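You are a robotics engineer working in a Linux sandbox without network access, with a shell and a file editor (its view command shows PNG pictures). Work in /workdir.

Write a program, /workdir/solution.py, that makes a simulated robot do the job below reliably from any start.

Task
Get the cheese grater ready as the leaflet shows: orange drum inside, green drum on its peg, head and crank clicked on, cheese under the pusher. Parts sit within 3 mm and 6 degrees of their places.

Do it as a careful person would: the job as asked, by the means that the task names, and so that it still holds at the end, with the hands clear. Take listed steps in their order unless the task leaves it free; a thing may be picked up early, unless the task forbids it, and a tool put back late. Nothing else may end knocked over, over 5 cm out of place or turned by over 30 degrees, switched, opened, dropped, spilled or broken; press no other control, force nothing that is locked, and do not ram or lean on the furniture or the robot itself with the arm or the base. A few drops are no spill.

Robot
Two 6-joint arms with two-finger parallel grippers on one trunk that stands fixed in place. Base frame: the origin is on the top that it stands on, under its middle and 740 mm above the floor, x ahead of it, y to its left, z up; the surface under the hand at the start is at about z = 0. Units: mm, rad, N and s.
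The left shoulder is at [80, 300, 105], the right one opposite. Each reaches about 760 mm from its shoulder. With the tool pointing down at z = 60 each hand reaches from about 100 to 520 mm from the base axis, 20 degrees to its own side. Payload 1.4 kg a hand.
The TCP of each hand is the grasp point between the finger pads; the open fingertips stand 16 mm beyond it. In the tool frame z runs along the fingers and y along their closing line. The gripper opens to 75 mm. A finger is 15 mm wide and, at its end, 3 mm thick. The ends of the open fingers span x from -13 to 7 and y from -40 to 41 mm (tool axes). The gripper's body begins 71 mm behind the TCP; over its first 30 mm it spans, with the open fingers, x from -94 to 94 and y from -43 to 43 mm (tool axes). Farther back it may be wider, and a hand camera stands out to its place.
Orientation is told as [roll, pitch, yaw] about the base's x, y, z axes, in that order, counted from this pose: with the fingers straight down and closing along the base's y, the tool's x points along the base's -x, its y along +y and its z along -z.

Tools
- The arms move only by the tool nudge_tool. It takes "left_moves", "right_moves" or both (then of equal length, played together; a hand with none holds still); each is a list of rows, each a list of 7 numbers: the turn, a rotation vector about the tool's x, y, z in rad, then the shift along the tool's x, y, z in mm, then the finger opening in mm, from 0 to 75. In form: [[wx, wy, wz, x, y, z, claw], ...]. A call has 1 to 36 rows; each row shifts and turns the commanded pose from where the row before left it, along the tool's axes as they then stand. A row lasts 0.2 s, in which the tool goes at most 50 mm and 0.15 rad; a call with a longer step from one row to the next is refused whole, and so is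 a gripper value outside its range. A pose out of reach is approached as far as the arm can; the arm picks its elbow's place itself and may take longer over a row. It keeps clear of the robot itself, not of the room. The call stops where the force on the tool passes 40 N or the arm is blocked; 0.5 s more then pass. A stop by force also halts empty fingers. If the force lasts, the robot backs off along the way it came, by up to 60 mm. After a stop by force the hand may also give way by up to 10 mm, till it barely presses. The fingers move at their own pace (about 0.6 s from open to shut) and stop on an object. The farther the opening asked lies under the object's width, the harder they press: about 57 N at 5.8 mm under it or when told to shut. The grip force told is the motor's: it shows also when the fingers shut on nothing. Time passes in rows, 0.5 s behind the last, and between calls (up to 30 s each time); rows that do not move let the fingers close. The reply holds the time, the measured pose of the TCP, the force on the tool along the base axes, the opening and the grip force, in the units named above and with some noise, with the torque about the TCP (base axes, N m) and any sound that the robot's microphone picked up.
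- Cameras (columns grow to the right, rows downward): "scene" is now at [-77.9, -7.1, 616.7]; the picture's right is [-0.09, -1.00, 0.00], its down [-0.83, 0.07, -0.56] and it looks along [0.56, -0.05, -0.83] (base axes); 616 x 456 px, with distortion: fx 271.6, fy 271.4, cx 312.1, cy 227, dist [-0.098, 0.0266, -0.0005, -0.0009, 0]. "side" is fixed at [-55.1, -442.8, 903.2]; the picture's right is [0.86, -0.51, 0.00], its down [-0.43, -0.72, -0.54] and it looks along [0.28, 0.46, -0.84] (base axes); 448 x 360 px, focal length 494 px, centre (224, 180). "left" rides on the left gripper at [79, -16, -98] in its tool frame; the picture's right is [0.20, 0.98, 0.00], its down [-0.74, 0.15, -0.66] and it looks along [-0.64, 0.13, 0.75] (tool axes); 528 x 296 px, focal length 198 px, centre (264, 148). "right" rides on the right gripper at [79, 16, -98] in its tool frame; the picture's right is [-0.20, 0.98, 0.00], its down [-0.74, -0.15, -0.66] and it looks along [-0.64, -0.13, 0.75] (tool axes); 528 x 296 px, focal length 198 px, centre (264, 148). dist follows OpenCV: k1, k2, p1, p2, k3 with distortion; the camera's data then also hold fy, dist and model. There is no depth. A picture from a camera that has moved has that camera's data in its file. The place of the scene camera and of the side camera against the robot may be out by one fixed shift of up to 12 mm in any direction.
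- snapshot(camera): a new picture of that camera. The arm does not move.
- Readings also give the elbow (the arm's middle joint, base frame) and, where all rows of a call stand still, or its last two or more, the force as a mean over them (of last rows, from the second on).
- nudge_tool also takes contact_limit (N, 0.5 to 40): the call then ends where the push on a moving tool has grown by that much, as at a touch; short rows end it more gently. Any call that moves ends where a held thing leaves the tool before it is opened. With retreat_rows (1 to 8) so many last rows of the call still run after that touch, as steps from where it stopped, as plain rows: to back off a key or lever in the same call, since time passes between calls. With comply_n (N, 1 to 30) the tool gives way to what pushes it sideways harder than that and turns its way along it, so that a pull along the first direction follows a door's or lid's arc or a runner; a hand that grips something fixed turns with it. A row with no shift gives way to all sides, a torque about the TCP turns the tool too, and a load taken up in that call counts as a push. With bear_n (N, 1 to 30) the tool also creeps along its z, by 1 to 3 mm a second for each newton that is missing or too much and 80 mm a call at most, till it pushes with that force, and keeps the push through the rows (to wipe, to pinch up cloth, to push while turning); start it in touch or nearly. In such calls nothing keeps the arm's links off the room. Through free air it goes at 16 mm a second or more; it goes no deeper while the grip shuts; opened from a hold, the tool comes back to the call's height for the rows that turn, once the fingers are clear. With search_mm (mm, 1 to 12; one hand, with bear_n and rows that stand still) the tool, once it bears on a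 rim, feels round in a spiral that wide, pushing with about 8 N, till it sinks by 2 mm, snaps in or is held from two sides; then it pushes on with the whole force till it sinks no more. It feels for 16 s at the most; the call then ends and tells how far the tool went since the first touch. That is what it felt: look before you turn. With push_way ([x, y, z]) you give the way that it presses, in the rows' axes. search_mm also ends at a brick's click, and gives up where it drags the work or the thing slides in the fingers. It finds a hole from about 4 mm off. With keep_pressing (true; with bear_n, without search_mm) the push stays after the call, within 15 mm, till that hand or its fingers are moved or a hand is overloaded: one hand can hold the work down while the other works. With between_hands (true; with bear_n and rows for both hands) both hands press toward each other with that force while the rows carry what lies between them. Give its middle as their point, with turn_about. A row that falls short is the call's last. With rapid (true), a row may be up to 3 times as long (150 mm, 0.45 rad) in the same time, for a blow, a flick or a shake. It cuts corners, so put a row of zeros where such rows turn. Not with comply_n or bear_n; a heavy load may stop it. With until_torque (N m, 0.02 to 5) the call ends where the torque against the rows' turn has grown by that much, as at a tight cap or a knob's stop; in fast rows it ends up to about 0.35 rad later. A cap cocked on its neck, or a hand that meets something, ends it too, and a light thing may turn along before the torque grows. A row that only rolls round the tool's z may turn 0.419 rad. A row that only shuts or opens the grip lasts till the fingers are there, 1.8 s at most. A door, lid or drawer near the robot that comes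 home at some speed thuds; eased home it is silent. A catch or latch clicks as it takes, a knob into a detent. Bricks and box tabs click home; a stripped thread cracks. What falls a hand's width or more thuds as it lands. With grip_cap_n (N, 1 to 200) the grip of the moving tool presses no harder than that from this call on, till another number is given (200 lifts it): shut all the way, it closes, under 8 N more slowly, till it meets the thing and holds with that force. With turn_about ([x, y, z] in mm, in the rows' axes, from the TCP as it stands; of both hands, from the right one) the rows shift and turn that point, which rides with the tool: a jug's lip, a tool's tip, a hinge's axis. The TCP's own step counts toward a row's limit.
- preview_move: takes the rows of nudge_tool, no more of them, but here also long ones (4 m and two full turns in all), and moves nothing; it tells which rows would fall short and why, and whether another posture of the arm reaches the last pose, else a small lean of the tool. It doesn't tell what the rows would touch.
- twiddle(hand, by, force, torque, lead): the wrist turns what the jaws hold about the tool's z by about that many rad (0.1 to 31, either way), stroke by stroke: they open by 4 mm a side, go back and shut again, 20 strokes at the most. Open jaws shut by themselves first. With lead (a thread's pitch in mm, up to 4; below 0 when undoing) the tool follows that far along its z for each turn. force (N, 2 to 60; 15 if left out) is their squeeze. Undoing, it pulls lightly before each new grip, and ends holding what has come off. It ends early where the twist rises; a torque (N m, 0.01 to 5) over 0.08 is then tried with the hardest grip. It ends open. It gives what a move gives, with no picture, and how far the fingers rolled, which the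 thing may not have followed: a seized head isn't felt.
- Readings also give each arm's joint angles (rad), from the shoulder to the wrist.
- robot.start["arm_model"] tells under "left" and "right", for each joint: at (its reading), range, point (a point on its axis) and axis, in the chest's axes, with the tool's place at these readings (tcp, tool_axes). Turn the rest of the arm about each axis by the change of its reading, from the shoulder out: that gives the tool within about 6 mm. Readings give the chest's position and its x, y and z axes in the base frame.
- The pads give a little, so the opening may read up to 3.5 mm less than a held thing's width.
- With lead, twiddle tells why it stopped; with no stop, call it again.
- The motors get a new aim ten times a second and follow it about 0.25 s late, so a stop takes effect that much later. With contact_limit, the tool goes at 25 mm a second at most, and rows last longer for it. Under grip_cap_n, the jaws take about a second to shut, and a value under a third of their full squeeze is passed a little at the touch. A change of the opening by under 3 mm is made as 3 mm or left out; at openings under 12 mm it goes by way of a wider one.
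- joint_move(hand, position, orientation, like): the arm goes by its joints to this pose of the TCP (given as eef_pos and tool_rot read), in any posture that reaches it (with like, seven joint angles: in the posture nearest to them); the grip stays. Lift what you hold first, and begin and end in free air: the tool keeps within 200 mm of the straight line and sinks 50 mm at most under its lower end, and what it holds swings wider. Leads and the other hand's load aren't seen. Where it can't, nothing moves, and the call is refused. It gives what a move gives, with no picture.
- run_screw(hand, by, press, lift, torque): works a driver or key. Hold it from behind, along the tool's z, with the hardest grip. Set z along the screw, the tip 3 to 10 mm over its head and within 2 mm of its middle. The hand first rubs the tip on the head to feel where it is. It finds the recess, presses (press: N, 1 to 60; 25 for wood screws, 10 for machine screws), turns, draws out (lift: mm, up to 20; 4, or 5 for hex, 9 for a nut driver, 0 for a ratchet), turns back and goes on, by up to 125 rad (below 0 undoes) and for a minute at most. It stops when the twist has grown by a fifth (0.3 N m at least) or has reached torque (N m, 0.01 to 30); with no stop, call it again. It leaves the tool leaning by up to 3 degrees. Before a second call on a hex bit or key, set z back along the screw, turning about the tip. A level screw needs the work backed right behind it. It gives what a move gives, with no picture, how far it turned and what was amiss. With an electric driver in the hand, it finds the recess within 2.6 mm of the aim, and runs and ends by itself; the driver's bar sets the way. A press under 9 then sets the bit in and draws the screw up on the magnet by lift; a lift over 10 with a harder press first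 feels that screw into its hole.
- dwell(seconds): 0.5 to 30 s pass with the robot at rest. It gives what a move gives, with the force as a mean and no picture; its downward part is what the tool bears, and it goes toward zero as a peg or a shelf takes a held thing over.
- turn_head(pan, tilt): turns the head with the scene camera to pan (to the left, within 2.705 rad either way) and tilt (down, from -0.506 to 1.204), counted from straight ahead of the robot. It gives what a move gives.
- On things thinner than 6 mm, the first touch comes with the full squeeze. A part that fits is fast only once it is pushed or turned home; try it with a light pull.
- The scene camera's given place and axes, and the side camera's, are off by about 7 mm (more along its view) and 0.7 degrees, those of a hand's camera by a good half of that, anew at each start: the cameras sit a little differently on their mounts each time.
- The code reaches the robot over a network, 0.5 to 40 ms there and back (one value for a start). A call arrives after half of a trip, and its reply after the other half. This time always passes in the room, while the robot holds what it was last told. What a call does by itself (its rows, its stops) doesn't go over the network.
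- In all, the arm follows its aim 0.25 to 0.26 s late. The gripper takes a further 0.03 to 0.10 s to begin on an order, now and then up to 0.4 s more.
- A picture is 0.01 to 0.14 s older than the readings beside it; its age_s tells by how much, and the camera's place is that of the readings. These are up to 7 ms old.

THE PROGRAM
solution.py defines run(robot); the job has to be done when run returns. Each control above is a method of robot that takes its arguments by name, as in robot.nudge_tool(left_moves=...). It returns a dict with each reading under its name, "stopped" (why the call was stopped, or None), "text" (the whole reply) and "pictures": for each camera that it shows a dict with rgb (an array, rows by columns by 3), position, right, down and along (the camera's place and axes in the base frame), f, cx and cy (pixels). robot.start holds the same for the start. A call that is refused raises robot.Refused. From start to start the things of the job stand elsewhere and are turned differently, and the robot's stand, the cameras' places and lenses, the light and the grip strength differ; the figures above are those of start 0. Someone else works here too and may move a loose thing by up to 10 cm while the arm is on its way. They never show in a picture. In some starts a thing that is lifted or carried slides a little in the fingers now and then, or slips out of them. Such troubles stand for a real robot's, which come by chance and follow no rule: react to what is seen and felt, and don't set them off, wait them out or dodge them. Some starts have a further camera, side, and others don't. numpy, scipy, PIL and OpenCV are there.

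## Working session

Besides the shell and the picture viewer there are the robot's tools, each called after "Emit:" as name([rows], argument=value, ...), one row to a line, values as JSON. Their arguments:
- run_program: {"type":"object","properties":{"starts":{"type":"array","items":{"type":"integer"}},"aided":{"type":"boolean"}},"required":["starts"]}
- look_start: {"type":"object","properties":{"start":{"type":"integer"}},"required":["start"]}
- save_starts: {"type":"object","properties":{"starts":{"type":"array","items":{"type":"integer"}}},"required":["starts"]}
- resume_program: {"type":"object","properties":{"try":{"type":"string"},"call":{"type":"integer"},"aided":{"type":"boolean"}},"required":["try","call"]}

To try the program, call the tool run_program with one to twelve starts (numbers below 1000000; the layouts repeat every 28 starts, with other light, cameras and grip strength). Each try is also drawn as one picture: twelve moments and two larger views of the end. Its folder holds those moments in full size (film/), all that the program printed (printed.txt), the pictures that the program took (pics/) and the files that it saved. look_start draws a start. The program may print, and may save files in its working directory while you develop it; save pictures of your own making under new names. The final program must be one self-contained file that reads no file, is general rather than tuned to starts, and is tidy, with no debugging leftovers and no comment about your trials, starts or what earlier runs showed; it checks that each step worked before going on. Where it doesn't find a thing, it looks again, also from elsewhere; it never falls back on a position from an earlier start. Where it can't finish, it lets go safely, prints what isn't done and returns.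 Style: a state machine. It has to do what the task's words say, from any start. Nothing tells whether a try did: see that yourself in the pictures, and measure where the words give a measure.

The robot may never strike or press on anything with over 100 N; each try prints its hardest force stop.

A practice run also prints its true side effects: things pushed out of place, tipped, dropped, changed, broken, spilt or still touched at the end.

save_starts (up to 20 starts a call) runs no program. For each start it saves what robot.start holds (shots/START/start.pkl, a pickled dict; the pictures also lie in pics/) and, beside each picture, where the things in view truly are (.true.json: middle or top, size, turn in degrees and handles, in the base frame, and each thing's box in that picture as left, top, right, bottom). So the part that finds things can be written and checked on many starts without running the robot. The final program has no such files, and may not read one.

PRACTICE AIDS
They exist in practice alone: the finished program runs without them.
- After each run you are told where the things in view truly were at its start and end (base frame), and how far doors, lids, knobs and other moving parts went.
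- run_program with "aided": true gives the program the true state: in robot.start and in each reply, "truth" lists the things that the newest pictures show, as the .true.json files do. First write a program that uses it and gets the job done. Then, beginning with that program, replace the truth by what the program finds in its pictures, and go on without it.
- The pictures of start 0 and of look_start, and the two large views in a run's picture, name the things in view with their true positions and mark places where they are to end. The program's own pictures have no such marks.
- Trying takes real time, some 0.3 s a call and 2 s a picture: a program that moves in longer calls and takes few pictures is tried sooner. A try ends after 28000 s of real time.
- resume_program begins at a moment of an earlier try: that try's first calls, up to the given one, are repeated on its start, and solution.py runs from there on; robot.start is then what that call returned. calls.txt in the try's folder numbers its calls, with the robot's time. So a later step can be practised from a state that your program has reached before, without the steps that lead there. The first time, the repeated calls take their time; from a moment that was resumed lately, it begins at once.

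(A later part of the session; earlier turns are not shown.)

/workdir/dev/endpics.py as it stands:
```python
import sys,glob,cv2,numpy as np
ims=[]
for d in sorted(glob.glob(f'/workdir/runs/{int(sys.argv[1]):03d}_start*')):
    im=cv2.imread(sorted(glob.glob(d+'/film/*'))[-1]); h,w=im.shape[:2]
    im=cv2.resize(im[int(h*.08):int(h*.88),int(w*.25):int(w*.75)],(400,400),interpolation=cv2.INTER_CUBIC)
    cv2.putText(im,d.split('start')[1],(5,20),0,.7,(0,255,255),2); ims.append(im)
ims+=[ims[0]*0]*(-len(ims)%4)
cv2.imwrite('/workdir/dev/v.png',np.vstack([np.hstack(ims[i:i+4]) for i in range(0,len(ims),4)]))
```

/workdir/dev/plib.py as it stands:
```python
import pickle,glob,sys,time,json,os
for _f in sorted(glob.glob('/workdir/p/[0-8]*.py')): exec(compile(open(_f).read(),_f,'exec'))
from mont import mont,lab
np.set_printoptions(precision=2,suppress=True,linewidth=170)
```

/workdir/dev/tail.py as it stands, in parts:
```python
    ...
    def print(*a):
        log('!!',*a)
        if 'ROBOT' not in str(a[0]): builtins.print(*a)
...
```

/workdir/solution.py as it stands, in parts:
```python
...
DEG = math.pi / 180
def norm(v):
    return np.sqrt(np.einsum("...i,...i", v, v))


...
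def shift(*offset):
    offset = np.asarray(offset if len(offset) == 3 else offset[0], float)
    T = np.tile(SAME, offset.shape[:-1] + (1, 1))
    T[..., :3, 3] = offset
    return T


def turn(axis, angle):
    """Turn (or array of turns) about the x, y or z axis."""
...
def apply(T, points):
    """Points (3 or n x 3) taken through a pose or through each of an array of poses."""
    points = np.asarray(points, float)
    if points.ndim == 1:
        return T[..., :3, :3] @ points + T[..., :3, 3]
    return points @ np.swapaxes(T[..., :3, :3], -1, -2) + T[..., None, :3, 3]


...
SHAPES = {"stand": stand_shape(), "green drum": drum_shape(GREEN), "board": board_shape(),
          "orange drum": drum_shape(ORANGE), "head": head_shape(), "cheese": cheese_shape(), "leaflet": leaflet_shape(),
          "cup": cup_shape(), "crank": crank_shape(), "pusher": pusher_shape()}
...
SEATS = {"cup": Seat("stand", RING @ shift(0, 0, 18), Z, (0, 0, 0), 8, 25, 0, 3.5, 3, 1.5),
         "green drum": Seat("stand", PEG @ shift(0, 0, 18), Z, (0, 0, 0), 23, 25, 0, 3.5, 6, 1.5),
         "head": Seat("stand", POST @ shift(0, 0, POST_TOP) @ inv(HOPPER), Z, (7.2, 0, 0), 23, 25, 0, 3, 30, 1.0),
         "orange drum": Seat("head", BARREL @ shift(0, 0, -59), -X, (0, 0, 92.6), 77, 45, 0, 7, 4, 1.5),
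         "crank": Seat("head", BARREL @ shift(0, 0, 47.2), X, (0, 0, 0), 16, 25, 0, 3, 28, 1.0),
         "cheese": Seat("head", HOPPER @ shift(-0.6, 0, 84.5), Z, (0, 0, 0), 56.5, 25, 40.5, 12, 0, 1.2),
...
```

View /workdir/dev/v.png

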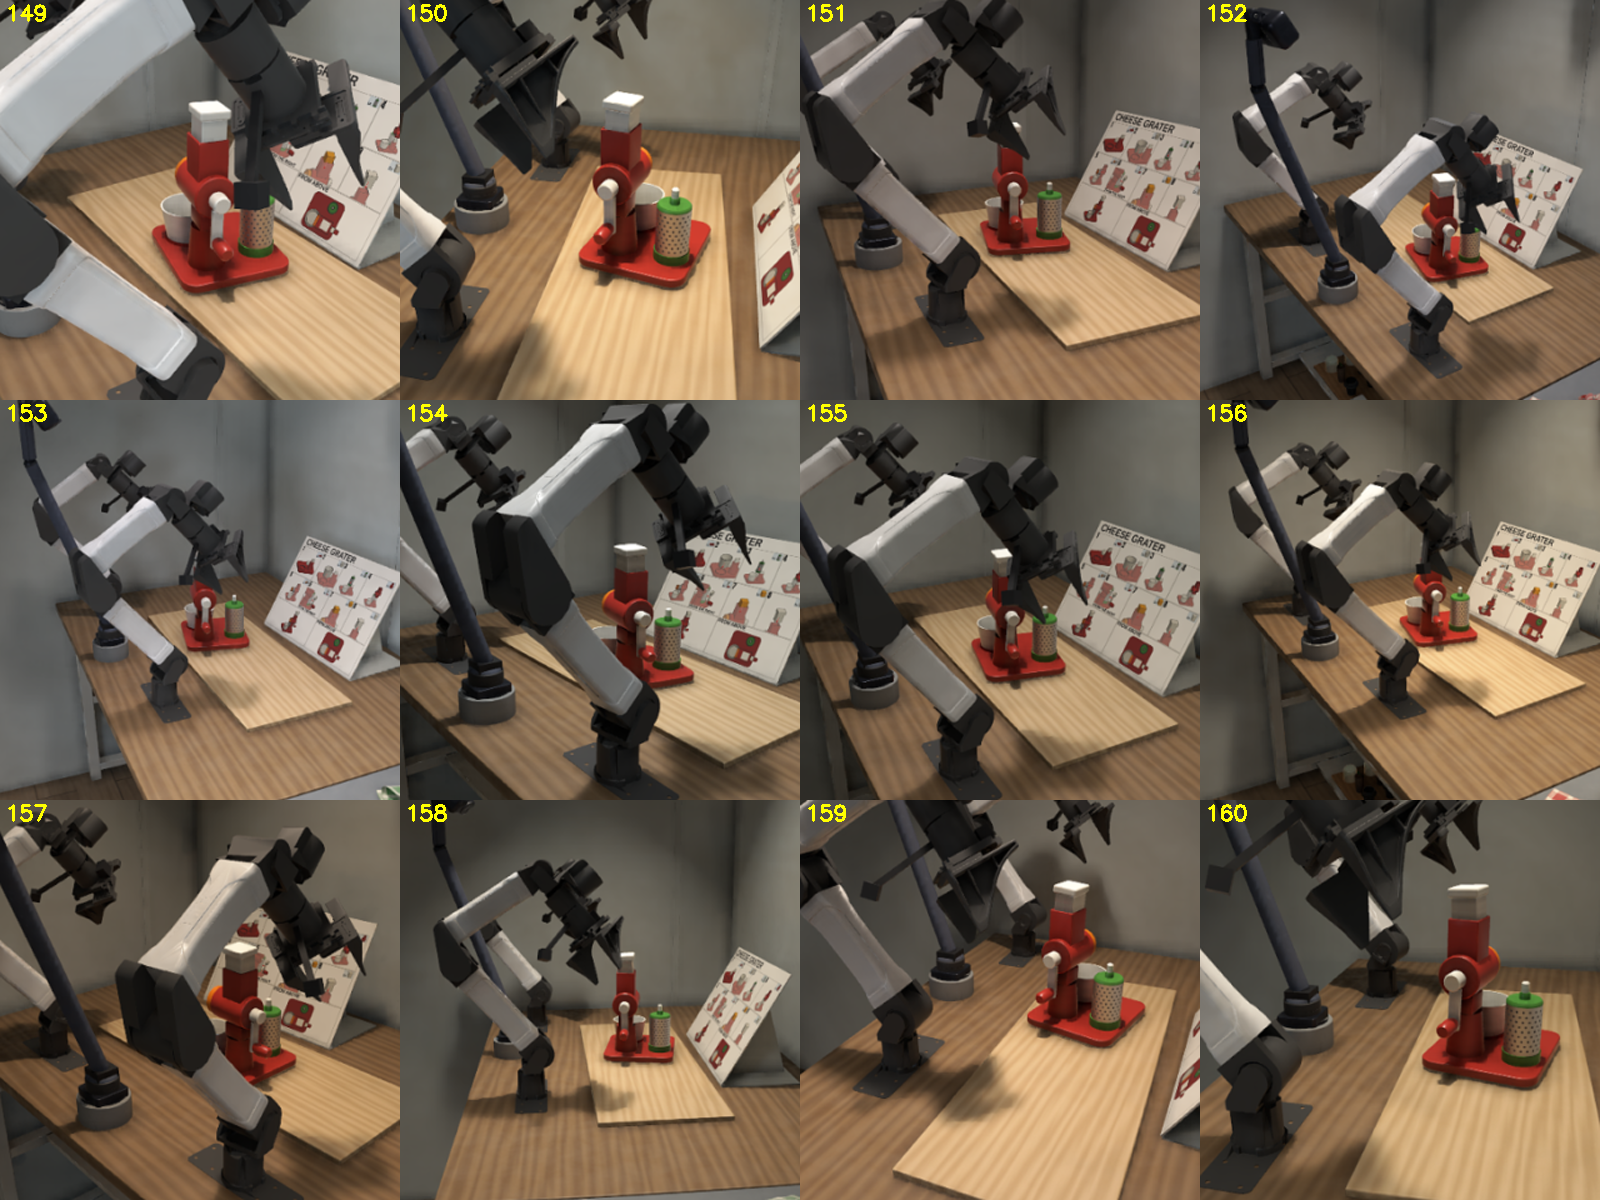

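```bash
cd /workdir/dev; cmp ../solution.py final_039.py && echo same; cat > meas.py <<'E'
from plib import *
# start: stand x y yaw | cup xyz | orange xyz | green xyz | pusher xyz yaw | head xyz yaw | crank xyz
for line in open(sys.argv[1]):
    s,*v=map(float,line.split()); v=np.array(v)
    pose=lambda n,c,y: shift(c)@turn('z',y*DEG)@shift(-SHAPES[n].mesh.centre)
    H={'stand':pose('stand',(*v[:2],66),v[2]),'head':pose('head',v[16:19],v[19])}
    C={'cup':v[3:6],'orange drum':v[6:9],'green drum':v[9:12],'pusher':v[12:15],'head':v[16:19],'crank':v[20:23]}
    print(int(s),' '.join(f'{n[:6]} {norm(c-apply(H[SEATS[n].host]@SEATS[n].pose,SHAPES[n].mesh.centre)):.1f}' for n,c in C.items()),'| head turn',v[19]-v[2],'pusher turn',(v[15]-v[19]+90)%180-90)
E
cat > e039.txt <<'E'
149 316 -30 -103 293 24 59 275 -56 155 359 -76 91 276 -62 250 76 276 -54 168 -104 258 -123 124
150 319 -52 -103 295 3 59 277 -77 155 362 -98 91 277 -85 250 -102 277 -77 168 -102 263 -145 123
151 323 -24 -103 300 32 59 281 -49 155 367 -69 91 279 -54 250 77 282 -48 168 -103 266 -116 124
152 316 -27 -103 293 28 59 274 -52 155 361 -72 91 274 -58 250 77 274 -51 168 -103 259 -119 124
153 302 -27 -103 279 28 59 261 -53 155 347 -74 91 258 -59 250 -103 261 -52 168 -103 243 -120 124
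154 322 -23 -102 297 31 59 281 -49 155 368 -68 91 278 -55 250 -102 281 -48 168 -102 268 -117 123
155 331 -3 -103 307 51 59 289 -29 155 375 -50 91 286 -34 250 78 289 -28 168 -102 273 -96 124
156 335 -52 -103 311 2 59 294 -77 155 379 -97 91 293 -85 250 77 294 -77 168 -103 278 -144 124
157 316 -25 -90 280 23 59 281 -59 155 370 -60 91 279 -66 250 89 281 -58 168 -91 278 -128 124
158 344 -49 -103 322 6 59 303 -74 155 388 -94 91 300 -80 250 78 303 -73 168 -102 288 -142 124
159 319 -26 -103 296 29 59 278 -51 155 364 -72 91 279 -56 250 -104 278 -50 168 -104 261 -118 124
160 324 -5 -103 300 50 59 282 -30 155 367 -51 91 280 -34 250 76 283 -29 168 -104 264 -97 124
E
OMP_NUM_THREADS=1 python3 meas.py e039.txt
```

```text
same
149 cup 1.2 orange 1.9 green  1.0 pusher 2.0 head 1.8 crank 1.8 | head turn -1.0 pusher turn 0.0
150 cup 0.4 orange 2.3 green  1.0 pusher 1.8 head 0.9 crank 2.3 | head turn 1.0 pusher turn 0.0
151 cup 1.2 orange 1.9 green  1.4 pusher 1.7 head 0.8 crank 1.2 | head turn 0.0 pusher turn 0.0
152 cup 0.6 orange 1.8 green  1.8 pusher 1.6 head 0.3 crank 1.5 | head turn 0.0 pusher turn 0.0
153 cup 0.6 orange 1.8 green  1.5 pusher 1.4 head 1.2 crank 2.5 | head turn 0.0 pusher turn 0.0
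154 cup 0.7 orange 1.8 green  1.5 pusher 1.5 head 0.4 crank 2.7 | head turn 0.0 pusher turn 0.0
155 cup 1.1 orange 1.8 green  0.9 pusher 1.8 head 0.9 crank 1.9 | head turn 1.0 pusher turn 0.0
156 cup 1.1 orange 2.3 green  1.4 pusher 1.2 head 1.2 crank 1.8 | head turn 0.0 pusher turn 0.0
157 cup 0.7 orange 1.8 green  1.0 pusher 2.0 head 0.3 crank 2.1 | head turn -1.0 pusher turn 0.0
158 cup 1.6 orange 1.8 green  1.4 pusher 1.5 head 0.8 crank 1.3 | head turn 1.0 pusher turn 0.0
159 cup 0.6 orange 1.8 green  1.3 pusher 2.9 head 0.8 crank 1.2 | head turn -1.0 pusher turn 0.0
160 cup 0.4 orange 1.9 green  1.0 pusher 2.4 head 0.8 crank 2.3 | head turn -1.0 pusher turn 0.0
```

Emit:
run_program(starts=[161,162,163,164,165,166,167,168,169,170,171,172], aided=false)

```text
start 161: the program ran to its end; ended at 798 s after 457 calls; force stops 0; side effects: none; picture: runs/040_start161/film.png
truly, at the start (base frame, mm): grater stand middle [259.0, -15.0, 66.0], turned 121.0 degrees; catch cup middle [402.0, 169.0, 41.0], turned -93.0 degrees; coarse drum middle [177.0, 409.0, 28.0], turned -145.0 degrees; fine drum middle [410.0, -230.0, 73.0], turned -149.0 degrees; cheddar cube middle [439.0, -312.0, 30.0], turned -25.0 degrees; food pusher middle [363.0, 293.0, 44.0], turned -33.0 degrees; grater head middle [467.0, 288.0, 83.0], turned 124.0 degrees; grater crank middle [336.0, -317.0, 35.0], turned 31.0 degrees; short beech board middle [323.0, -17.0, 6.0], turned -93.0 degrees; cheese grater leaflet middle [596.0, -41.0, 133.0], turned -90.0 degrees
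truly, at the end (base frame, mm): grater stand middle [312.0, -2.0, 66.0], turned -103.0 degrees; catch cup middle [289.0, 54.0, 59.0], turned -115.0 degrees; coarse drum middle [271.0, -27.0, 155.0], turned -15.0 degrees; fine drum middle [355.0, -47.0, 91.0], turned -119.0 degrees; cheddar cube middle [269.0, -33.0, 200.0], turned 76.0 degrees; food pusher middle [268.0, -33.0, 250.0], turned -104.0 degrees; grater head middle [271.0, -26.0, 168.0], turned -105.0 degrees; grater crank middle [251.0, -94.0, 123.0], turned 157.0 degrees; short beech board middle [323.0, -17.0, 6.0], turned -93.0 degrees
take: the cup is not where it was
The grater is ready.

start 162: the program ran to its end; ended at 822 s after 462 calls; force stops 0; side effects: none; picture: runs/040_start162/film.png
truly, at the start (base frame, mm): grater stand middle [203.0, 30.0, 64.0], turned -79.0 degrees; catch cup middle [399.0, 265.0, 41.0], turned -89.0 degrees; coarse drum middle [165.0, 512.0, 28.0], turned 10.0 degrees; fine drum middle [441.0, -92.0, 73.0], turned -131.0 degrees; cheddar cube middle [446.0, -264.0, 30.0], turned -106.0 degrees; food pusher middle [192.0, 263.0, 44.0], turned 120.0 degrees; grater head middle [464.0, 401.0, 83.0], turned 79.0 degrees; grater crank middle [327.0, -131.0, 35.0], turned -7.0 degrees; short beech board middle [334.0, 73.0, 6.0], turned -89.0 degrees; cheese grater leaflet middle [612.0, 92.0, 133.0], turned -90.0 degrees; pan grip middle [180.0, -330.0, -137.0], turned -90.0 degrees; long beech board middle [305.0, 75.0, -154.0], turned -90.0 degrees; green napkin middle [424.0, -660.0, 17.0], its own corners [[508.0, -719.0, 3.0], [439.0, -671.0, 1.0], [324.0, -587.0, 1.0], [425.0, -709.0, 40.0]], 19% lying open; red napkin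 middle [179.0, -669.0, 19.0], its own corners [[229.0, -734.0, 1.0], [243.0, -616.0, 2.0], [156.0, -545.0, 1.0], [120.0, -793.0, 1.0]], 32% lying open
truly, at the end (base frame, mm): grater stand middle [316.0, 19.0, 66.0], turned -104.0 degrees; catch cup middle [294.0, 74.0, 59.0], turned -135.0 degrees; coarse drum middle [274.0, -6.0, 155.0], turned 165.0 degrees; fine drum middle [360.0, -26.0, 91.0], turned -116.0 degrees; cheddar cube middle [272.0, -10.0, 200.0], turned -16.0 degrees; food pusher middle [272.0, -10.0, 250.0], turned 75.0 degrees; grater head middle [275.0, -5.0, 168.0], turned -105.0 degrees; grater crank middle [257.0, -73.0, 124.0], turned -12.0 degrees; short beech board middle [334.0, 73.0, 6.0], turned -89.0 degrees; pan grip middle [180.0, -330.0, -137.0], turned -90.0 degrees; red napkin middle [179.0, -669.0, 19.0], its own corners [[229.0, -734.0, 1.0], [243.0, -616.0, 2.0], [156.0, -545.0, 1.0], [120.0, -793.0, 1.0]], 32% lying open
take: the pusher is not where it was
The grater is ready.

start 163: the program ran to its end; ended at 810 s after 483 calls; force stops 0; side effects: none; picture: runs/040_start163/film.png
truly, at the start (base frame, mm): grater stand middle [239.0, -129.0, 66.0], turned 165.0 degrees; catch cup middle [351.0, 60.0, 41.0], turned 75.0 degrees; coarse drum middle [242.0, 214.0, 73.0], turned -56.0 degrees; fine drum middle [421.0, -116.0, 73.0], turned 104.0 degrees; cheddar cube middle [453.0, -385.0, 30.0], turned 86.0 degrees; food pusher middle [359.0, 185.0, 44.0], turned -120.0 degrees; grater head middle [244.0, 84.0, 83.0], turned 100.0 degrees; grater crank middle [239.0, -305.0, 35.0], turned 18.0 degrees; short beech board middle [327.0, -114.0, 6.0], turned -90.0 degrees; cheese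 grater leaflet middle [604.0, -177.0, 133.0], turned -88.0 degrees
truly, at the end (base frame, mm): grater stand middle [298.0, 27.0, 66.0], turned -95.0 degrees; catch cup middle [268.0, 78.0, 59.0], turned 82.0 degrees; coarse drum middle [261.0, -5.0, 155.0], turned 176.0 degrees; fine drum middle [348.0, -11.0, 91.0], turned 120.0 degrees; cheddar cube middle [261.0, -12.0, 200.0], turned 177.0 degrees; food pusher middle [262.0, -13.0, 250.0], turned -94.0 degrees; grater head middle [261.0, -4.0, 168.0], turned -94.0 degrees; grater crank middle [256.0, -73.0, 123.0], turned 138.0 degrees; short beech board middle [327.0, -114.0, 6.0], turned -90.0 degrees
The grater is ready.

start 164: the program ran to its end; ended at 873 s after 511 calls; force stops 0; side effects: none; picture: runs/040_start164/film.png
truly, at the start (base frame, mm): grater stand middle [236.0, -193.0, 66.0], turned -178.0 degrees; catch cup middle [336.0, 13.0, 41.0], turned 140.0 degrees; coarse drum middle [184.0, 157.0, 73.0], turned 37.0 degrees; fine drum middle [314.0, -364.0, 73.0], turned -61.0 degrees; cheddar cube middle [346.0, -506.0, 30.0], turned -106.0 degrees; food pusher middle [395.0, 187.0, 44.0], turned 142.0 degrees; grater head middle [182.0, -7.0, 83.0], turned -139.0 degrees; grater crank middle [286.0, -529.0, 35.0], turned -104.0 degrees; cheese grater leaflet middle [568.0, -253.0, 133.0], turned -89.0 degrees; short beech board middle [287.0, -165.0, 6.0], turned -90.0 degrees
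truly, at the end (base frame, mm): grater stand middle [285.0, -25.0, 66.0], turned -103.0 degrees; catch cup middle [261.0, 29.0, 59.0], turned 131.0 degrees; coarse drum middle [243.0, -51.0, 155.0], turned -11.0 degrees; fine drum middle [330.0, -70.0, 91.0], turned -16.0 degrees; cheddar cube middle [243.0, -56.0, 200.0], turned -11.0 degrees; food pusher middle [242.0, -56.0, 250.0], turned 78.0 degrees; grater head middle [243.0, -50.0, 168.0], turned -101.0 degrees; grater crank middle [229.0, -118.0, 124.0], turned -172.0 degrees; short beech board middle [287.0, -165.0, 6.0], turned -90.0 degrees; cheese grater leaflet middle [568.0, -253.0, 133.0], turned -89.0 degrees
set_aside: stopped in row 8 (right hand): the held thing left the tool; the commanded pose is now the measured one
The grater is ready.

start 165: the program ran to its end; ended at 785 s after 473 calls; force stops 0; side effects: none; picture: runs/040_start165/film.png
truly, at the start (base frame, mm): grater stand middle [189.0, -53.0, 63.0], turned -16.0 degrees; catch cup middle [400.0, 154.0, 41.0], turned -92.0 degrees; coarse drum middle [552.0, 293.0, 28.0], turned 94.0 degrees; fine drum middle [398.0, -187.0, 73.0], turned 7.0 degrees; cheddar cube middle [290.0, -263.0, 30.0], turned -133.0 degrees; food pusher middle [222.0, 329.0, 44.0], turned -152.0 degrees; grater head middle [251.0, 201.0, 83.0], turned 45.0 degrees; grater crank middle [380.0, -343.0, 35.0], turned -40.0 degrees; short beech board middle [324.0, -34.0, 6.0], turned -92.0 degrees; cheese grater leaflet middle [609.0, -29.0, 133.0], turned -91.0 degrees
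truly, at the end (base frame, mm): grater stand middle [299.0, -24.0, 66.0], turned -103.0 degrees; catch cup middle [275.0, 31.0, 59.0], turned -143.0 degrees; coarse drum middle [257.0, -49.0, 155.0], turned -14.0 degrees; fine drum middle [343.0, -70.0, 91.0], turned 36.0 degrees; cheddar cube middle [255.0, -52.0, 200.0], turned -104.0 degrees; food pusher middle [254.0, -55.0, 250.0], turned -104.0 degrees; grater head middle [257.0, -48.0, 168.0], turned -104.0 degrees; grater crank middle [239.0, -116.0, 124.0], turned 166.0 degrees; short beech board middle [324.0, -34.0, 6.0], turned -92.0 degrees
The grater is ready.

start 166: the program ran to its end; ended at 1427 s after 766 calls; force stops 0; side effects: none; picture: runs/040_start166/film.png
truly, at the start (base frame, mm): grater stand middle [283.0, -119.0, 66.0], turned -8.0 degrees; catch cup middle [404.0, 67.0, 41.0], turned -92.0 degrees; coarse drum middle [206.0, 212.0, 73.0], turned 86.0 degrees; fine drum middle [366.0, -280.0, 73.0], turned -8.0 degrees; cheddar cube middle [250.0, -417.0, 30.0], turned 134.0 degrees; food pusher middle [535.0, 232.0, 21.0], turned -56.0 degrees; grater head middle [352.0, 384.0, 43.0], turned 37.0 degrees; grater crank middle [198.0, -256.0, 35.0], turned -173.0 degrees; short beech board middle [326.0, -120.0, 6.0], turned -92.0 degrees; cheese grater leaflet middle [615.0, -120.0, 133.0], turned -91.0 degrees
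truly, at the end (base frame, mm): grater stand middle [321.0, 8.0, 66.0], turned -103.0 degrees; catch cup middle [297.0, 62.0, 59.0], turned -145.0 degrees; coarse drum middle [279.0, -18.0, 155.0], turned 164.0 degrees; fine drum middle [365.0, -38.0, 91.0], turned 36.0 degrees; cheddar cube middle [276.0, -23.0, 200.0], turned -14.0 degrees; food pusher middle [278.0, -24.0, 250.0], turned 77.0 degrees; grater head middle [279.0, -17.0, 168.0], turned -104.0 degrees; grater crank middle [262.0, -85.0, 123.0], turned 9.0 degrees; short beech board middle [326.0, -120.0, 6.0], turned -92.0 degrees
take: the cup is not where it was
take: the fingers missed the head
take: the fingers missed the head
take: the fingers missed the head
take: the fingers missed the head
fit: a pose is out of the left arm's reach
recover: stopped in row 7 (left hand): the held thing left the tool; the commanded pose is now the measured one
The grater is ready.

start 167: the program ran to its end; ended at 866 s after 516 calls; force stops 0; side effects: none; picture: runs/040_start167/film.png
truly, at the start (base frame, mm): grater stand middle [333.0, -180.0, 66.0], turned 20.0 degrees; catch cup middle [422.0, 31.0, 41.0], turned 82.0 degrees; coarse drum middle [314.0, 43.0, 73.0], turned 73.0 degrees; fine drum middle [421.0, -387.0, 73.0], turned 25.0 degrees; cheddar cube middle [234.0, -404.0, 30.0], turned 88.0 degrees; food pusher middle [304.0, 223.0, 21.0], turned 24.0 degrees; grater head middle [206.0, 34.0, 83.0], turned -165.0 degrees; grater crank middle [222.0, -326.0, 35.0], turned 0.0 degrees; short beech board middle [335.0, -176.0, 6.0], turned -91.0 degrees; cheese grater leaflet middle [607.0, -60.0, 133.0], turned -93.0 degrees
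truly, at the end (base frame, mm): grater stand middle [317.0, 3.0, 66.0], turned -103.0 degrees; catch cup middle [293.0, 58.0, 59.0], turned 92.0 degrees; coarse drum middle [276.0, -23.0, 155.0], turned -12.0 degrees; fine drum middle [361.0, -42.0, 91.0], turned 85.0 degrees; cheddar cube middle [277.0, -27.0, 200.0], turned -9.0 degrees; food pusher middle [277.0, -29.0, 250.0], turned -102.0 degrees; grater head middle [276.0, -22.0, 168.0], turned -102.0 degrees; grater crank middle [261.0, -90.0, 124.0], turned 174.0 degrees; short beech board middle [335.0, -176.0, 6.0], turned -91.0 degrees
The grater is ready.

start 168: the program ran to its end; ended at 848 s after 508 calls; force stops 0; side effects: none; picture: runs/040_start168/film.png
truly, at the start (base frame, mm): grater stand middle [312.0, -101.0, 66.0], turned -89.0 degrees; catch cup middle [372.0, 94.0, 41.0], turned -171.0 degrees; coarse drum middle [111.0, 163.0, 28.0], turned -92.0 degrees; fine drum middle [411.0, -242.0, 73.0], turned -91.0 degrees; cheddar cube middle [153.0, -139.0, 18.0], turned -12.0 degrees; food pusher middle [365.0, 246.0, 44.0], turned 110.0 degrees; grater head middle [270.0, 95.0, 83.0], turned -89.0 degrees; grater crank middle [204.0, -303.0, 35.0], turned -27.0 degrees; short beech board middle [332.0, -101.0, 6.0], turned -89.0 degrees; cheese grater leaflet middle [613.0, -153.0, 133.0], turned -88.0 degrees
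truly, at the end (base frame, mm): grater stand middle [311.0, -76.0, 66.0], turned -103.0 degrees; catch cup middle [288.0, -21.0, 59.0], turned -145.0 degrees; coarse drum middle [270.0, -102.0, 155.0], turned 167.0 degrees; fine drum middle [354.0, -123.0, 91.0], turned -76.0 degrees; cheddar cube middle [267.0, -107.0, 200.0], turned 78.0 degrees; food pusher middle [267.0, -108.0, 250.0], turned 76.0 degrees; grater head middle [270.0, -101.0, 168.0], turned -104.0 degrees; grater crank middle [252.0, -168.0, 123.0], turned 160.0 degrees; short beech board middle [332.0, -101.0, 6.0], turned -89.0 degrees
take: the cup is not where it was
The grater is ready.

start 169: the program ran to its end; ended at 776 s after 475 calls; force stops 0; side effects: none; picture: runs/040_start169/film.png
truly, at the start (base frame, mm): grater stand middle [220.0, 24.0, 64.0], turned 105.0 degrees; catch cup middle [401.0, 155.0, 41.0], turned 55.0 degrees; coarse drum middle [196.0, 387.0, 73.0], turned -73.0 degrees; fine drum middle [417.0, 39.0, 73.0], turned 0.0 degrees; cheddar cube middle [175.0, -226.0, 24.0], turned -67.0 degrees; food pusher middle [390.0, 395.0, 44.0], turned -21.0 degrees; grater head middle [224.0, 229.0, 83.0], turned -47.0 degrees; grater crank middle [453.0, -266.0, 35.0], turned 79.0 degrees; short beech board middle [326.0, 48.0, 6.0], turned -88.0 degrees; cheese grater leaflet middle [615.0, 40.0, 133.0], turned -89.0 degrees; pan grip middle [180.0, -330.0, -137.0], turned -90.0 degrees; long beech board middle [305.0, 75.0, -154.0], turned -90.0 degrees; green napkin middle [423.0, -660.0, 17.0], its own corners [[508.0, -719.0, 3.0], [439.0, -671.0, 1.0], [324.0, -587.0, 1.0], [425.0, -709.0, 40.0]], 19% lying open; red napkin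 middle [179.0, -669.0, 19.0], its own corners [[229.0, -734.0, 1.0], [243.0, -616.0, 2.0], [156.0, -545.0, 1.0], [120.0, -793.0, 1.0]], 32% lying open
truly, at the end (base frame, mm): grater stand middle [314.0, 5.0, 66.0], turned -102.0 degrees; catch cup middle [290.0, 59.0, 59.0], turned 60.0 degrees; coarse drum middle [273.0, -21.0, 155.0], turned 167.0 degrees; fine drum middle [359.0, -40.0, 91.0], turned -17.0 degrees; cheddar cube middle [270.0, -27.0, 200.0], turned -12.0 degrees; food pusher middle [272.0, -27.0, 250.0], turned -104.0 degrees; grater head middle [273.0, -20.0, 168.0], turned -103.0 degrees; grater crank middle [257.0, -88.0, 124.0], turned -16.0 degrees; short beech board middle [326.0, 48.0, 6.0], turned -88.0 degrees; pan grip middle [180.0, -330.0, -137.0], turned -90.0 degrees; red napkin middle [179.0, -669.0, 19.0], its own corners [[229.0, -734.0, 1.0], [243.0, -616.0, 2.0], [156.0, -545.0, 1.0], [120.0, -793.0, 1.0]], 32% lying open
The grater is ready.

start 170: the program ran to its end; ended at 1024 s after 601 calls; force stops 0; side effects: none; picture: runs/040_start170/film.png
truly, at the start (base frame, mm): grater stand middle [264.0, -143.0, 66.0], turned 115.0 degrees; catch cup middle [398.0, 42.0, 41.0], turned -93.0 degrees; coarse drum middle [209.0, 187.0, 73.0], turned 77.0 degrees; fine drum middle [404.0, -335.0, 73.0], turned 35.0 degrees; cheddar cube middle [335.0, -485.0, 30.0], turned 85.0 degrees; food pusher middle [135.0, 46.0, 21.0], turned -83.0 degrees; grater head middle [294.0, 78.0, 83.0], turned -58.0 degrees; grater crank middle [239.0, -331.0, 35.0], turned 90.0 degrees; short beech board middle [319.0, -145.0, 6.0], turned -93.0 degrees; cheese grater leaflet middle [596.0, -154.0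, 133.0], turned -90.0 degrees
truly, at the end (base frame, mm): grater stand middle [315.0, -48.0, 66.0], turned -102.0 degrees; catch cup middle [290.0, 6.0, 59.0], turned -101.0 degrees; coarse drum middle [273.0, -74.0, 155.0], turned 166.0 degrees; fine drum middle [359.0, -92.0, 91.0], turned 85.0 degrees; cheddar cube middle [270.0, -81.0, 200.0], turned 166.0 degrees; food pusher middle [270.0, -81.0, 250.0], turned 76.0 degrees; grater head middle [273.0, -73.0, 168.0], turned -104.0 degrees; grater crank middle [257.0, -141.0, 124.0], turned 96.0 degrees; short beech board middle [319.0, -145.0, 6.0], turned -93.0 degrees
take: the cup is not where it was
take: the pusher is not where it was
The grater is ready.

start 171: the program ran to its end; ended at 751 s after 468 calls; force stops 0; side effects: none; picture: runs/040_start171/film.png
truly, at the start (base frame, mm): grater stand middle [213.0, -110.0, 64.0], turned 13.0 degrees; catch cup middle [390.0, 63.0, 41.0], turned -91.0 degrees; coarse drum middle [221.0, 231.0, 73.0], turned 161.0 degrees; fine drum middle [353.0, -297.0, 73.0], turned 94.0 degrees; cheddar cube middle [217.0, -353.0, 30.0], turned -90.0 degrees; food pusher middle [428.0, 158.0, 44.0], turned 177.0 degrees; grater head middle [234.0, 84.0, 83.0], turned -14.0 degrees; grater crank middle [239.0, -458.0, 35.0], turned 0.0 degrees; short beech board middle [316.0, -125.0, 6.0], turned -91.0 degrees; cheese grater leaflet middle [593.0, -135.0, 133.0], turned -93.0 degrees
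truly, at the end (base frame, mm): grater stand middle [307.0, -7.0, 66.0], turned -103.0 degrees; catch cup middle [283.0, 47.0, 59.0], turned -121.0 degrees; coarse drum middle [265.0, -32.0, 155.0], turned -13.0 degrees; fine drum middle [350.0, -52.0, 91.0], turned 124.0 degrees; food pusher middle [262.0, -39.0, 250.0], turned 77.0 degrees; grater head middle [265.0, -32.0, 168.0], turned -103.0 degrees; grater crank middle [249.0, -99.0, 123.0], turned 149.0 degrees; short beech board middle [316.0, -125.0, 6.0], turned -91.0 degrees
The grater is ready.

start 172: the program ran to its end; ended at 877 s after 506 calls; force stops 0; side effects: none; picture: runs/040_start172/film.png
truly, at the start (base frame, mm): grater stand middle [181.0, -105.0, 63.0], turned 106.0 degrees; catch cup middle [399.0, 62.0, 41.0], turned 98.0 degrees; coarse drum middle [256.0, 217.0, 73.0], turned -72.0 degrees; fine drum middle [352.0, -311.0, 73.0], turned 144.0 degrees; cheddar cube middle [354.0, -470.0, 30.0], turned 16.0 degrees; food pusher middle [435.0, 225.0, 44.0], turned 169.0 degrees; grater head middle [218.0, 73.0, 83.0], turned -90.0 degrees; grater crank middle [272.0, -464.0, 35.0], turned -81.0 degrees; short beech board middle [329.0, -123.0, 6.0], turned -88.0 degrees; cheese grater leaflet middle [604.0, -139.0, 133.0], turned -92.0 degrees
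truly, at the end (base frame, mm): grater stand middle [315.0, 27.0, 66.0], turned -102.0 degrees; catch cup middle [291.0, 81.0, 59.0], turned 80.0 degrees; coarse drum middle [274.0, 0.0, 155.0], turned 169.0 degrees; fine drum middle [361.0, -18.0, 91.0], turned -171.0 degrees; cheddar cube middle [273.0, -6.0, 200.0], turned 78.0 degrees; food pusher middle [275.0, -6.0, 250.0], turned 79.0 degrees; grater head middle [274.0, 2.0, 168.0], turned -101.0 degrees; grater crank middle [261.0, -67.0, 123.0], turned 2.0 degrees; short beech board middle [329.0, -123.0, 6.0], turned -88.0 degrees
take: stopped in row 8 (right hand): the held thing left the tool; the commanded pose is now the measured one
The grater is ready.
```

```bash
cd /workdir; head -3 runs/040_start166/calls.txt | cut -c1-300; grep -n "grip_cap" runs/040_start166/calls.txt | cut -c1-200 | sed -n 10,32p; grep -E "^TAKE.* head" -A8 runs/038_start138/trace.txt | cut -c1-190 | head -12; grep -h -B7 "missed the head" runs/03*/trace.txt | cut -c1-190; grep -n "def head_shape" -A24 p/20_shapes.py
```

```text
1 2.1 s nudge_tool
2 5.0 s nudge_tool
3 11.1 s nudge_tool
TAKE [165] t=305 cpu=114 head left seated=False cost 12.2 w35 at(2.6 0.0 10.1) z(0.1 0.6 -0.8)->(0.6 0.0 -0.8) (339.7 312.7 44.7)->(354.5 315.0 43.0)
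  [168] head 0.84/248 err(-6.3 -1.1 1.1) dyaw -155.9 tilt 90.8/90
  [170] head 0.79/281 err(-6.4 -1.2 1.2) dyaw -152.2 tilt 90.7/90
  [172] head 0.86/273 err(-6.5 -1.2 1.2) dyaw -149.9 tilt 90.5/90
  [173] claw left 0 -> 35.7 force 57.4
  [175] head 0.79/236 err(-7.1 -2.6 2.0) dyaw -20.6 tilt 90.1/90
SET_ASIDE [175] t=326 cpu=116
  [177] head 0.82/234 err(-6.9 -0.3 2.1) dyaw -17.4 tilt 90.4/90
  [179] head 0.83/234 err(-6.9 -0.8 2.6) dyaw 48.7 tilt 90.0/90 LOW board:0.23/66
--
TAKE [186] t=342 cpu=120 head left seated=False cost 6.1 w45 at(5.2 0.0 119.7) z(0.2 -0.0 -1.0)->(-0.0 -0.2 -1.0) (360.9 314.8 45.5)->(425.0 385.5 43.0)
  [188] head 0.91/170 err(-6.6 -0.8 1.6) dyaw 174.1 tilt 90.7/90
  [229] head 0.22/1234 err(-58.2 -31.1 1.8) dyaw -115.0 tilt 90.9/90
CHOOSE [229] t=411 cpu=99
TAKE [229] t=411 cpu=100 head left seated=False cost 6.1 w45 at(5.2 0.0 120.3) z(-0.0 0.2 -1.0)->(0.1 0.2 -1.0) (479.5 414.4 42.8)->(460.2 376.1 43.0)
  [231] head 0.78/295 err(-6.3 -1.4 -0.4) dyaw -58.5 tilt 90.3/90
  [233] head 0.75/287 err(-6.3 -1.2 -0.3) dyaw -62.5 tilt 90.4/90
  [235] head 0.76/381 err(-6.3 -1.2 -0.2) dyaw -55.3 tilt 90.1/90
  [236] claw left 0 -> 53.2 force 56.7
!! take: the fingers missed the head
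275:def head_shape():
276-    """A level barrel, open toward -x, between the hopper above and the socket for the post below."""
277-    def saddle(length, width, z=None, side=1):
278-        ys = np.linspace(-width / 2, width / 2, 7)
279-        return np.array([(7.2 + s * length / 2, s * y, 59.2 + side * math.sqrt(31.8 ** 2 - y * y) if z is None else z)
280-                         for s in (1, -1) for y in ys])
281-
282-    hopper = [saddle(51.1, 44.9), saddle(51.1, 44.9, HOPPER_TOP), saddle(46.1, 39.9, HOPPER_TOP), saddle(46.1, 39.9)]
283-    foot = [saddle(44, 33.7, 0), saddle(44, 33.7, side=-1), saddle(31, 19, side=-1), saddle(31, 19, 0)]
284-    barrel = [(8.3, 43), (8.3, 38), (27.9, 38), (27.9, -40), (30, -43), (32, -43), (32, 43), (8.3, 43)]
285-    mesh = Mesh((hopper + hopper[:1], RED), (foot + foot[:1], RED), lathe(barrel, RED, BARREL))
286-    prisms = [Prism(44, 34, 0, 40, HOPPER), cylinder(32, -43, 43, BARREL),
287-              Prism(51.1, 44.9, 80, HOPPER_TOP, HOPPER, wall=2.5)]
288-    tilts = range(-100, 101, 10)
289-    holds = grips((7.2, 0, 120), Y, 44.9, tilts, pad=2) + grips((7.2, 0, 120), X, 51.1, tilts, pad=2)
290-    holds += grips((7.2, 0, 104), Y, 44.9, (-110, -90, -70, 70, 90, 110), cost=1)
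291-    holds += grips((7.2, 0, 14), Y, 35, (-150, -130, -110, -90, -70, 70, 90, 110, 130, 150), cost=1)
292-    holds += [grip for s in (1, -1) for grip in grips((25 * s, 0, 59.2), Y, 64, range(-60, 61, 20), -s * X, cost=2)]
293-    holds += grips((7.2, 0, 12), X, 45, (-150, -130, -110, 110, 130, 150), cost=1)
294-    rests = [SAME, turn("y", 90 * DEG), turn("y", -90 * DEG), turn("x", 87 * DEG), turn("x", -87 * DEG),
295-             turn("x", math.pi)]
296-    return Shape(mesh, prisms, rests=rests, holds=holds, weight=1.5)
297-
298-
299-def drum_shape(colour):
```

```bash
cd /workdir && cmp solution.py dev/final_039.py && echo same && wc -l solution.py && OMP_NUM_THREADS=1 python3 dev/endpics.py 40; ls -la dev/v.png; ls; cat dev/meas.py | head -60; ls dev/e0*.txt e0*.txt 2>/dev/null | tail
```

```text
same
2316 solution.py
-rw-r--r-- 1 agent agent 2506660 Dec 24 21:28 dev/v.png
__pycache__
dev
p
pics
runs
shots
solution.py
src
start0
from plib import *
# start: stand x y yaw | cup xyz | orange xyz | green xyz | pusher xyz yaw | head xyz yaw | crank xyz
for line in open(sys.argv[1]):
    s,*v=map(float,line.split()); v=np.array(v)
    pose=lambda n,c,y: shift(c)@turn('z',y*DEG)@shift(-SHAPES[n].mesh.centre)
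    H={'stand':pose('stand',(*v[:2],66),v[2]),'head':pose('head',v[16:19],v[19])}
    C={'cup':v[3:6],'orange drum':v[6:9],'green drum':v[9:12],'pusher':v[12:15],'head':v[16:19],'crank':v[20:23]}
    print(int(s),' '.join(f'{n[:6]} {norm(c-apply(H[SEATS[n].host]@SEATS[n].pose,SHAPES[n].mesh.centre)):.1f}' for n,c in C.items()),'| head turn',v[19]-v[2],'pusher turn',(v[15]-v[19]+90)%180-90)
dev/e039.txt
```

View /workdir/dev/v.png

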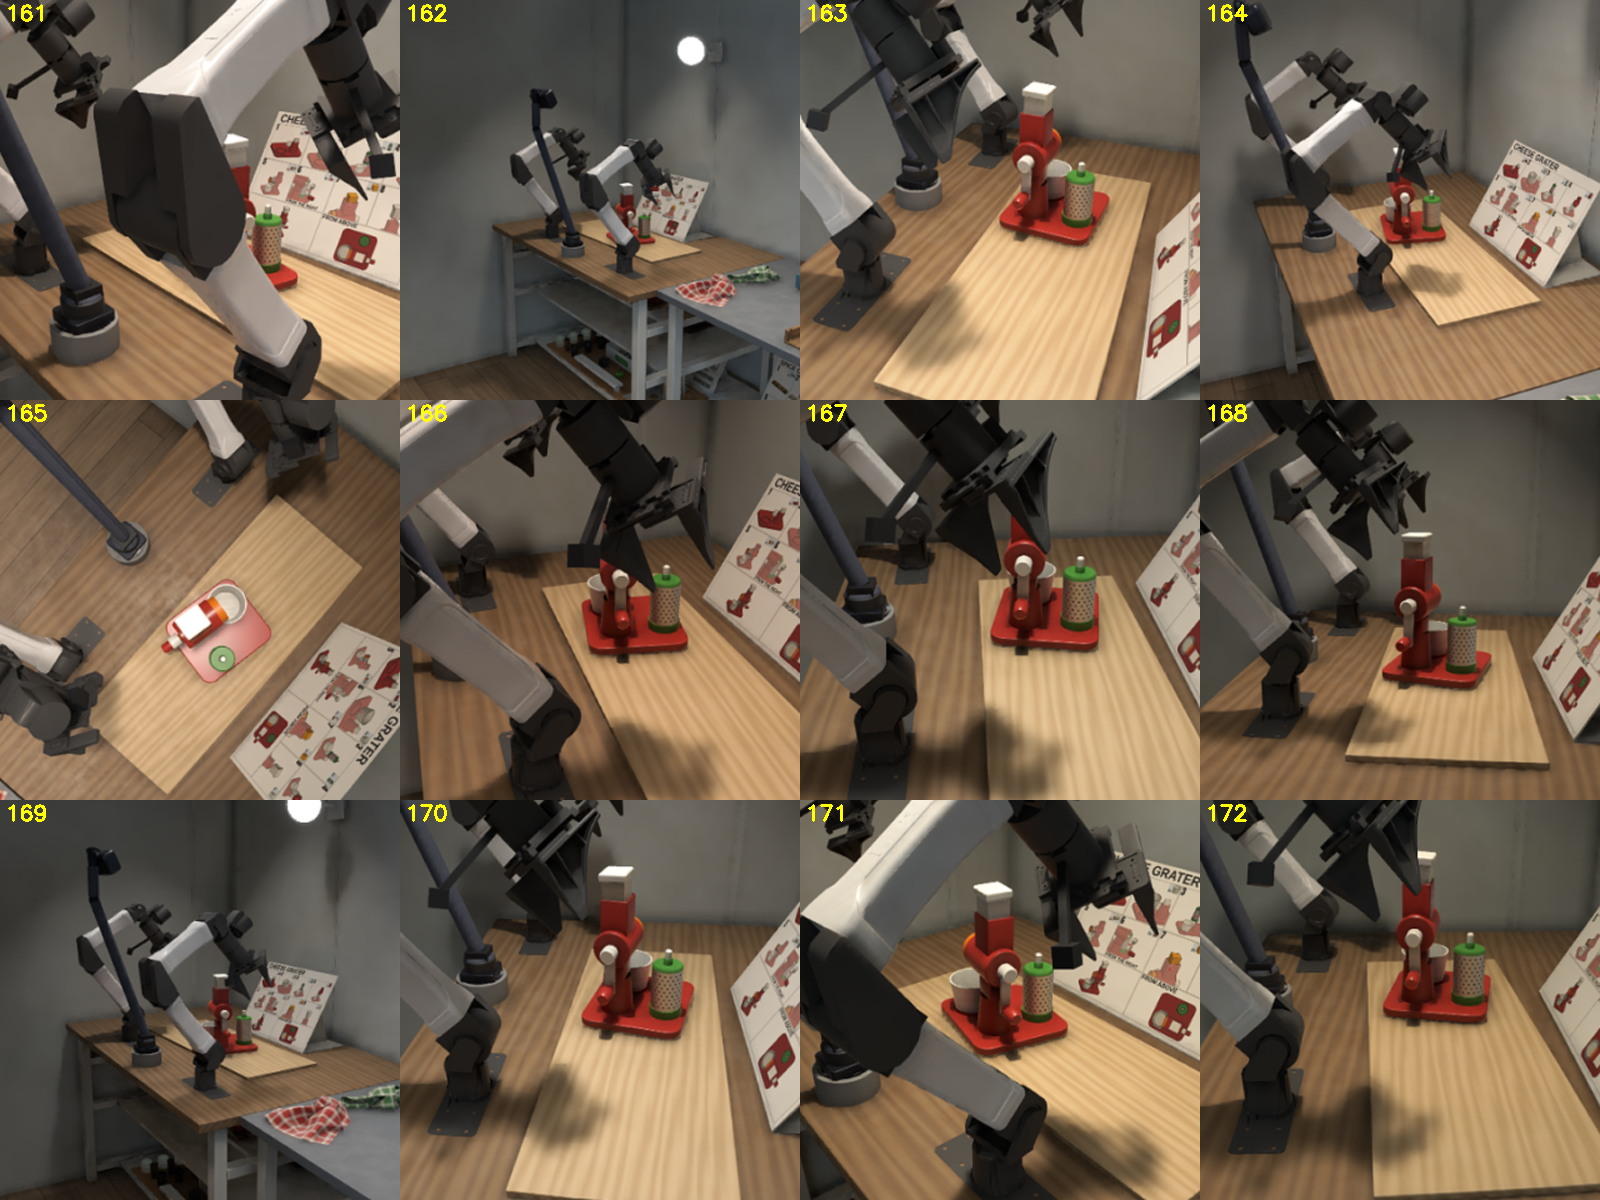

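```bash
cd /workdir && cat dev/e039.txt; cat dev/ends.sh; ls runs | tail -30; ls runs/$(ls runs | tail -1)
```

```text
149 316 -30 -103 293 24 59 275 -56 155 359 -76 91 276 -62 250 76 276 -54 168 -104 258 -123 124
150 319 -52 -103 295 3 59 277 -77 155 362 -98 91 277 -85 250 -102 277 -77 168 -102 263 -145 123
151 323 -24 -103 300 32 59 281 -49 155 367 -69 91 279 -54 250 77 282 -48 168 -103 266 -116 124
152 316 -27 -103 293 28 59 274 -52 155 361 -72 91 274 -58 250 77 274 -51 168 -103 259 -119 124
153 302 -27 -103 279 28 59 261 -53 155 347 -74 91 258 -59 250 -103 261 -52 168 -103 243 -120 124
154 322 -23 -102 297 31 59 281 -49 155 368 -68 91 278 -55 250 -102 281 -48 168 -102 268 -117 123
155 331 -3 -103 307 51 59 289 -29 155 375 -50 91 286 -34 250 78 289 -28 168 -102 273 -96 124
156 335 -52 -103 311 2 59 294 -77 155 379 -97 91 293 -85 250 77 294 -77 168 -103 278 -144 124
157 316 -25 -90 280 23 59 281 -59 155 370 -60 91 279 -66 250 89 281 -58 168 -91 278 -128 124
158 344 -49 -103 322 6 59 303 -74 155 388 -94 91 300 -80 250 78 303 -73 168 -102 288 -142 124
159 319 -26 -103 296 29 59 278 -51 155 364 -72 91 279 -56 250 -104 278 -50 168 -104 261 -118 124
160 324 -5 -103 300 50 59 282 -30 155 367 -51 91 280 -34 250 76 283 -29 168 -104 264 -97 124
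#!/bin/bash
# ends.sh RUN : true end offsets, line-ups and pushes per start
for d in /workdir/runs/$(printf %03d $((10#$1)))_start*; do echo -n "${d##*start}: "; grep END $d/trace.txt | sed -E 's/  END (...)[a-z ]* aside.*ang ([0-9.]+) TRUE(\([^)]*\)).*/\1\3\2/' | cut -c1-30 | tr '\n' ' '; echo " lineups $(grep -c 'line up' $d/trace.txt)"; done
038_start143
038_start144
038_start145
038_start146
038_start147
038_start148
039_start149
039_start150
039_start151
039_start152
039_start153
039_start154
039_start155
039_start156
039_start157
039_start158
039_start159
039_start160
040_start161
040_start162
040_start163
040_start164
040_start165
040_start166
040_start167
040_start168
040_start169
040_start170
040_start171
040_start172
calls.txt
film
film.png
pics
printed.txt
solution.py
```

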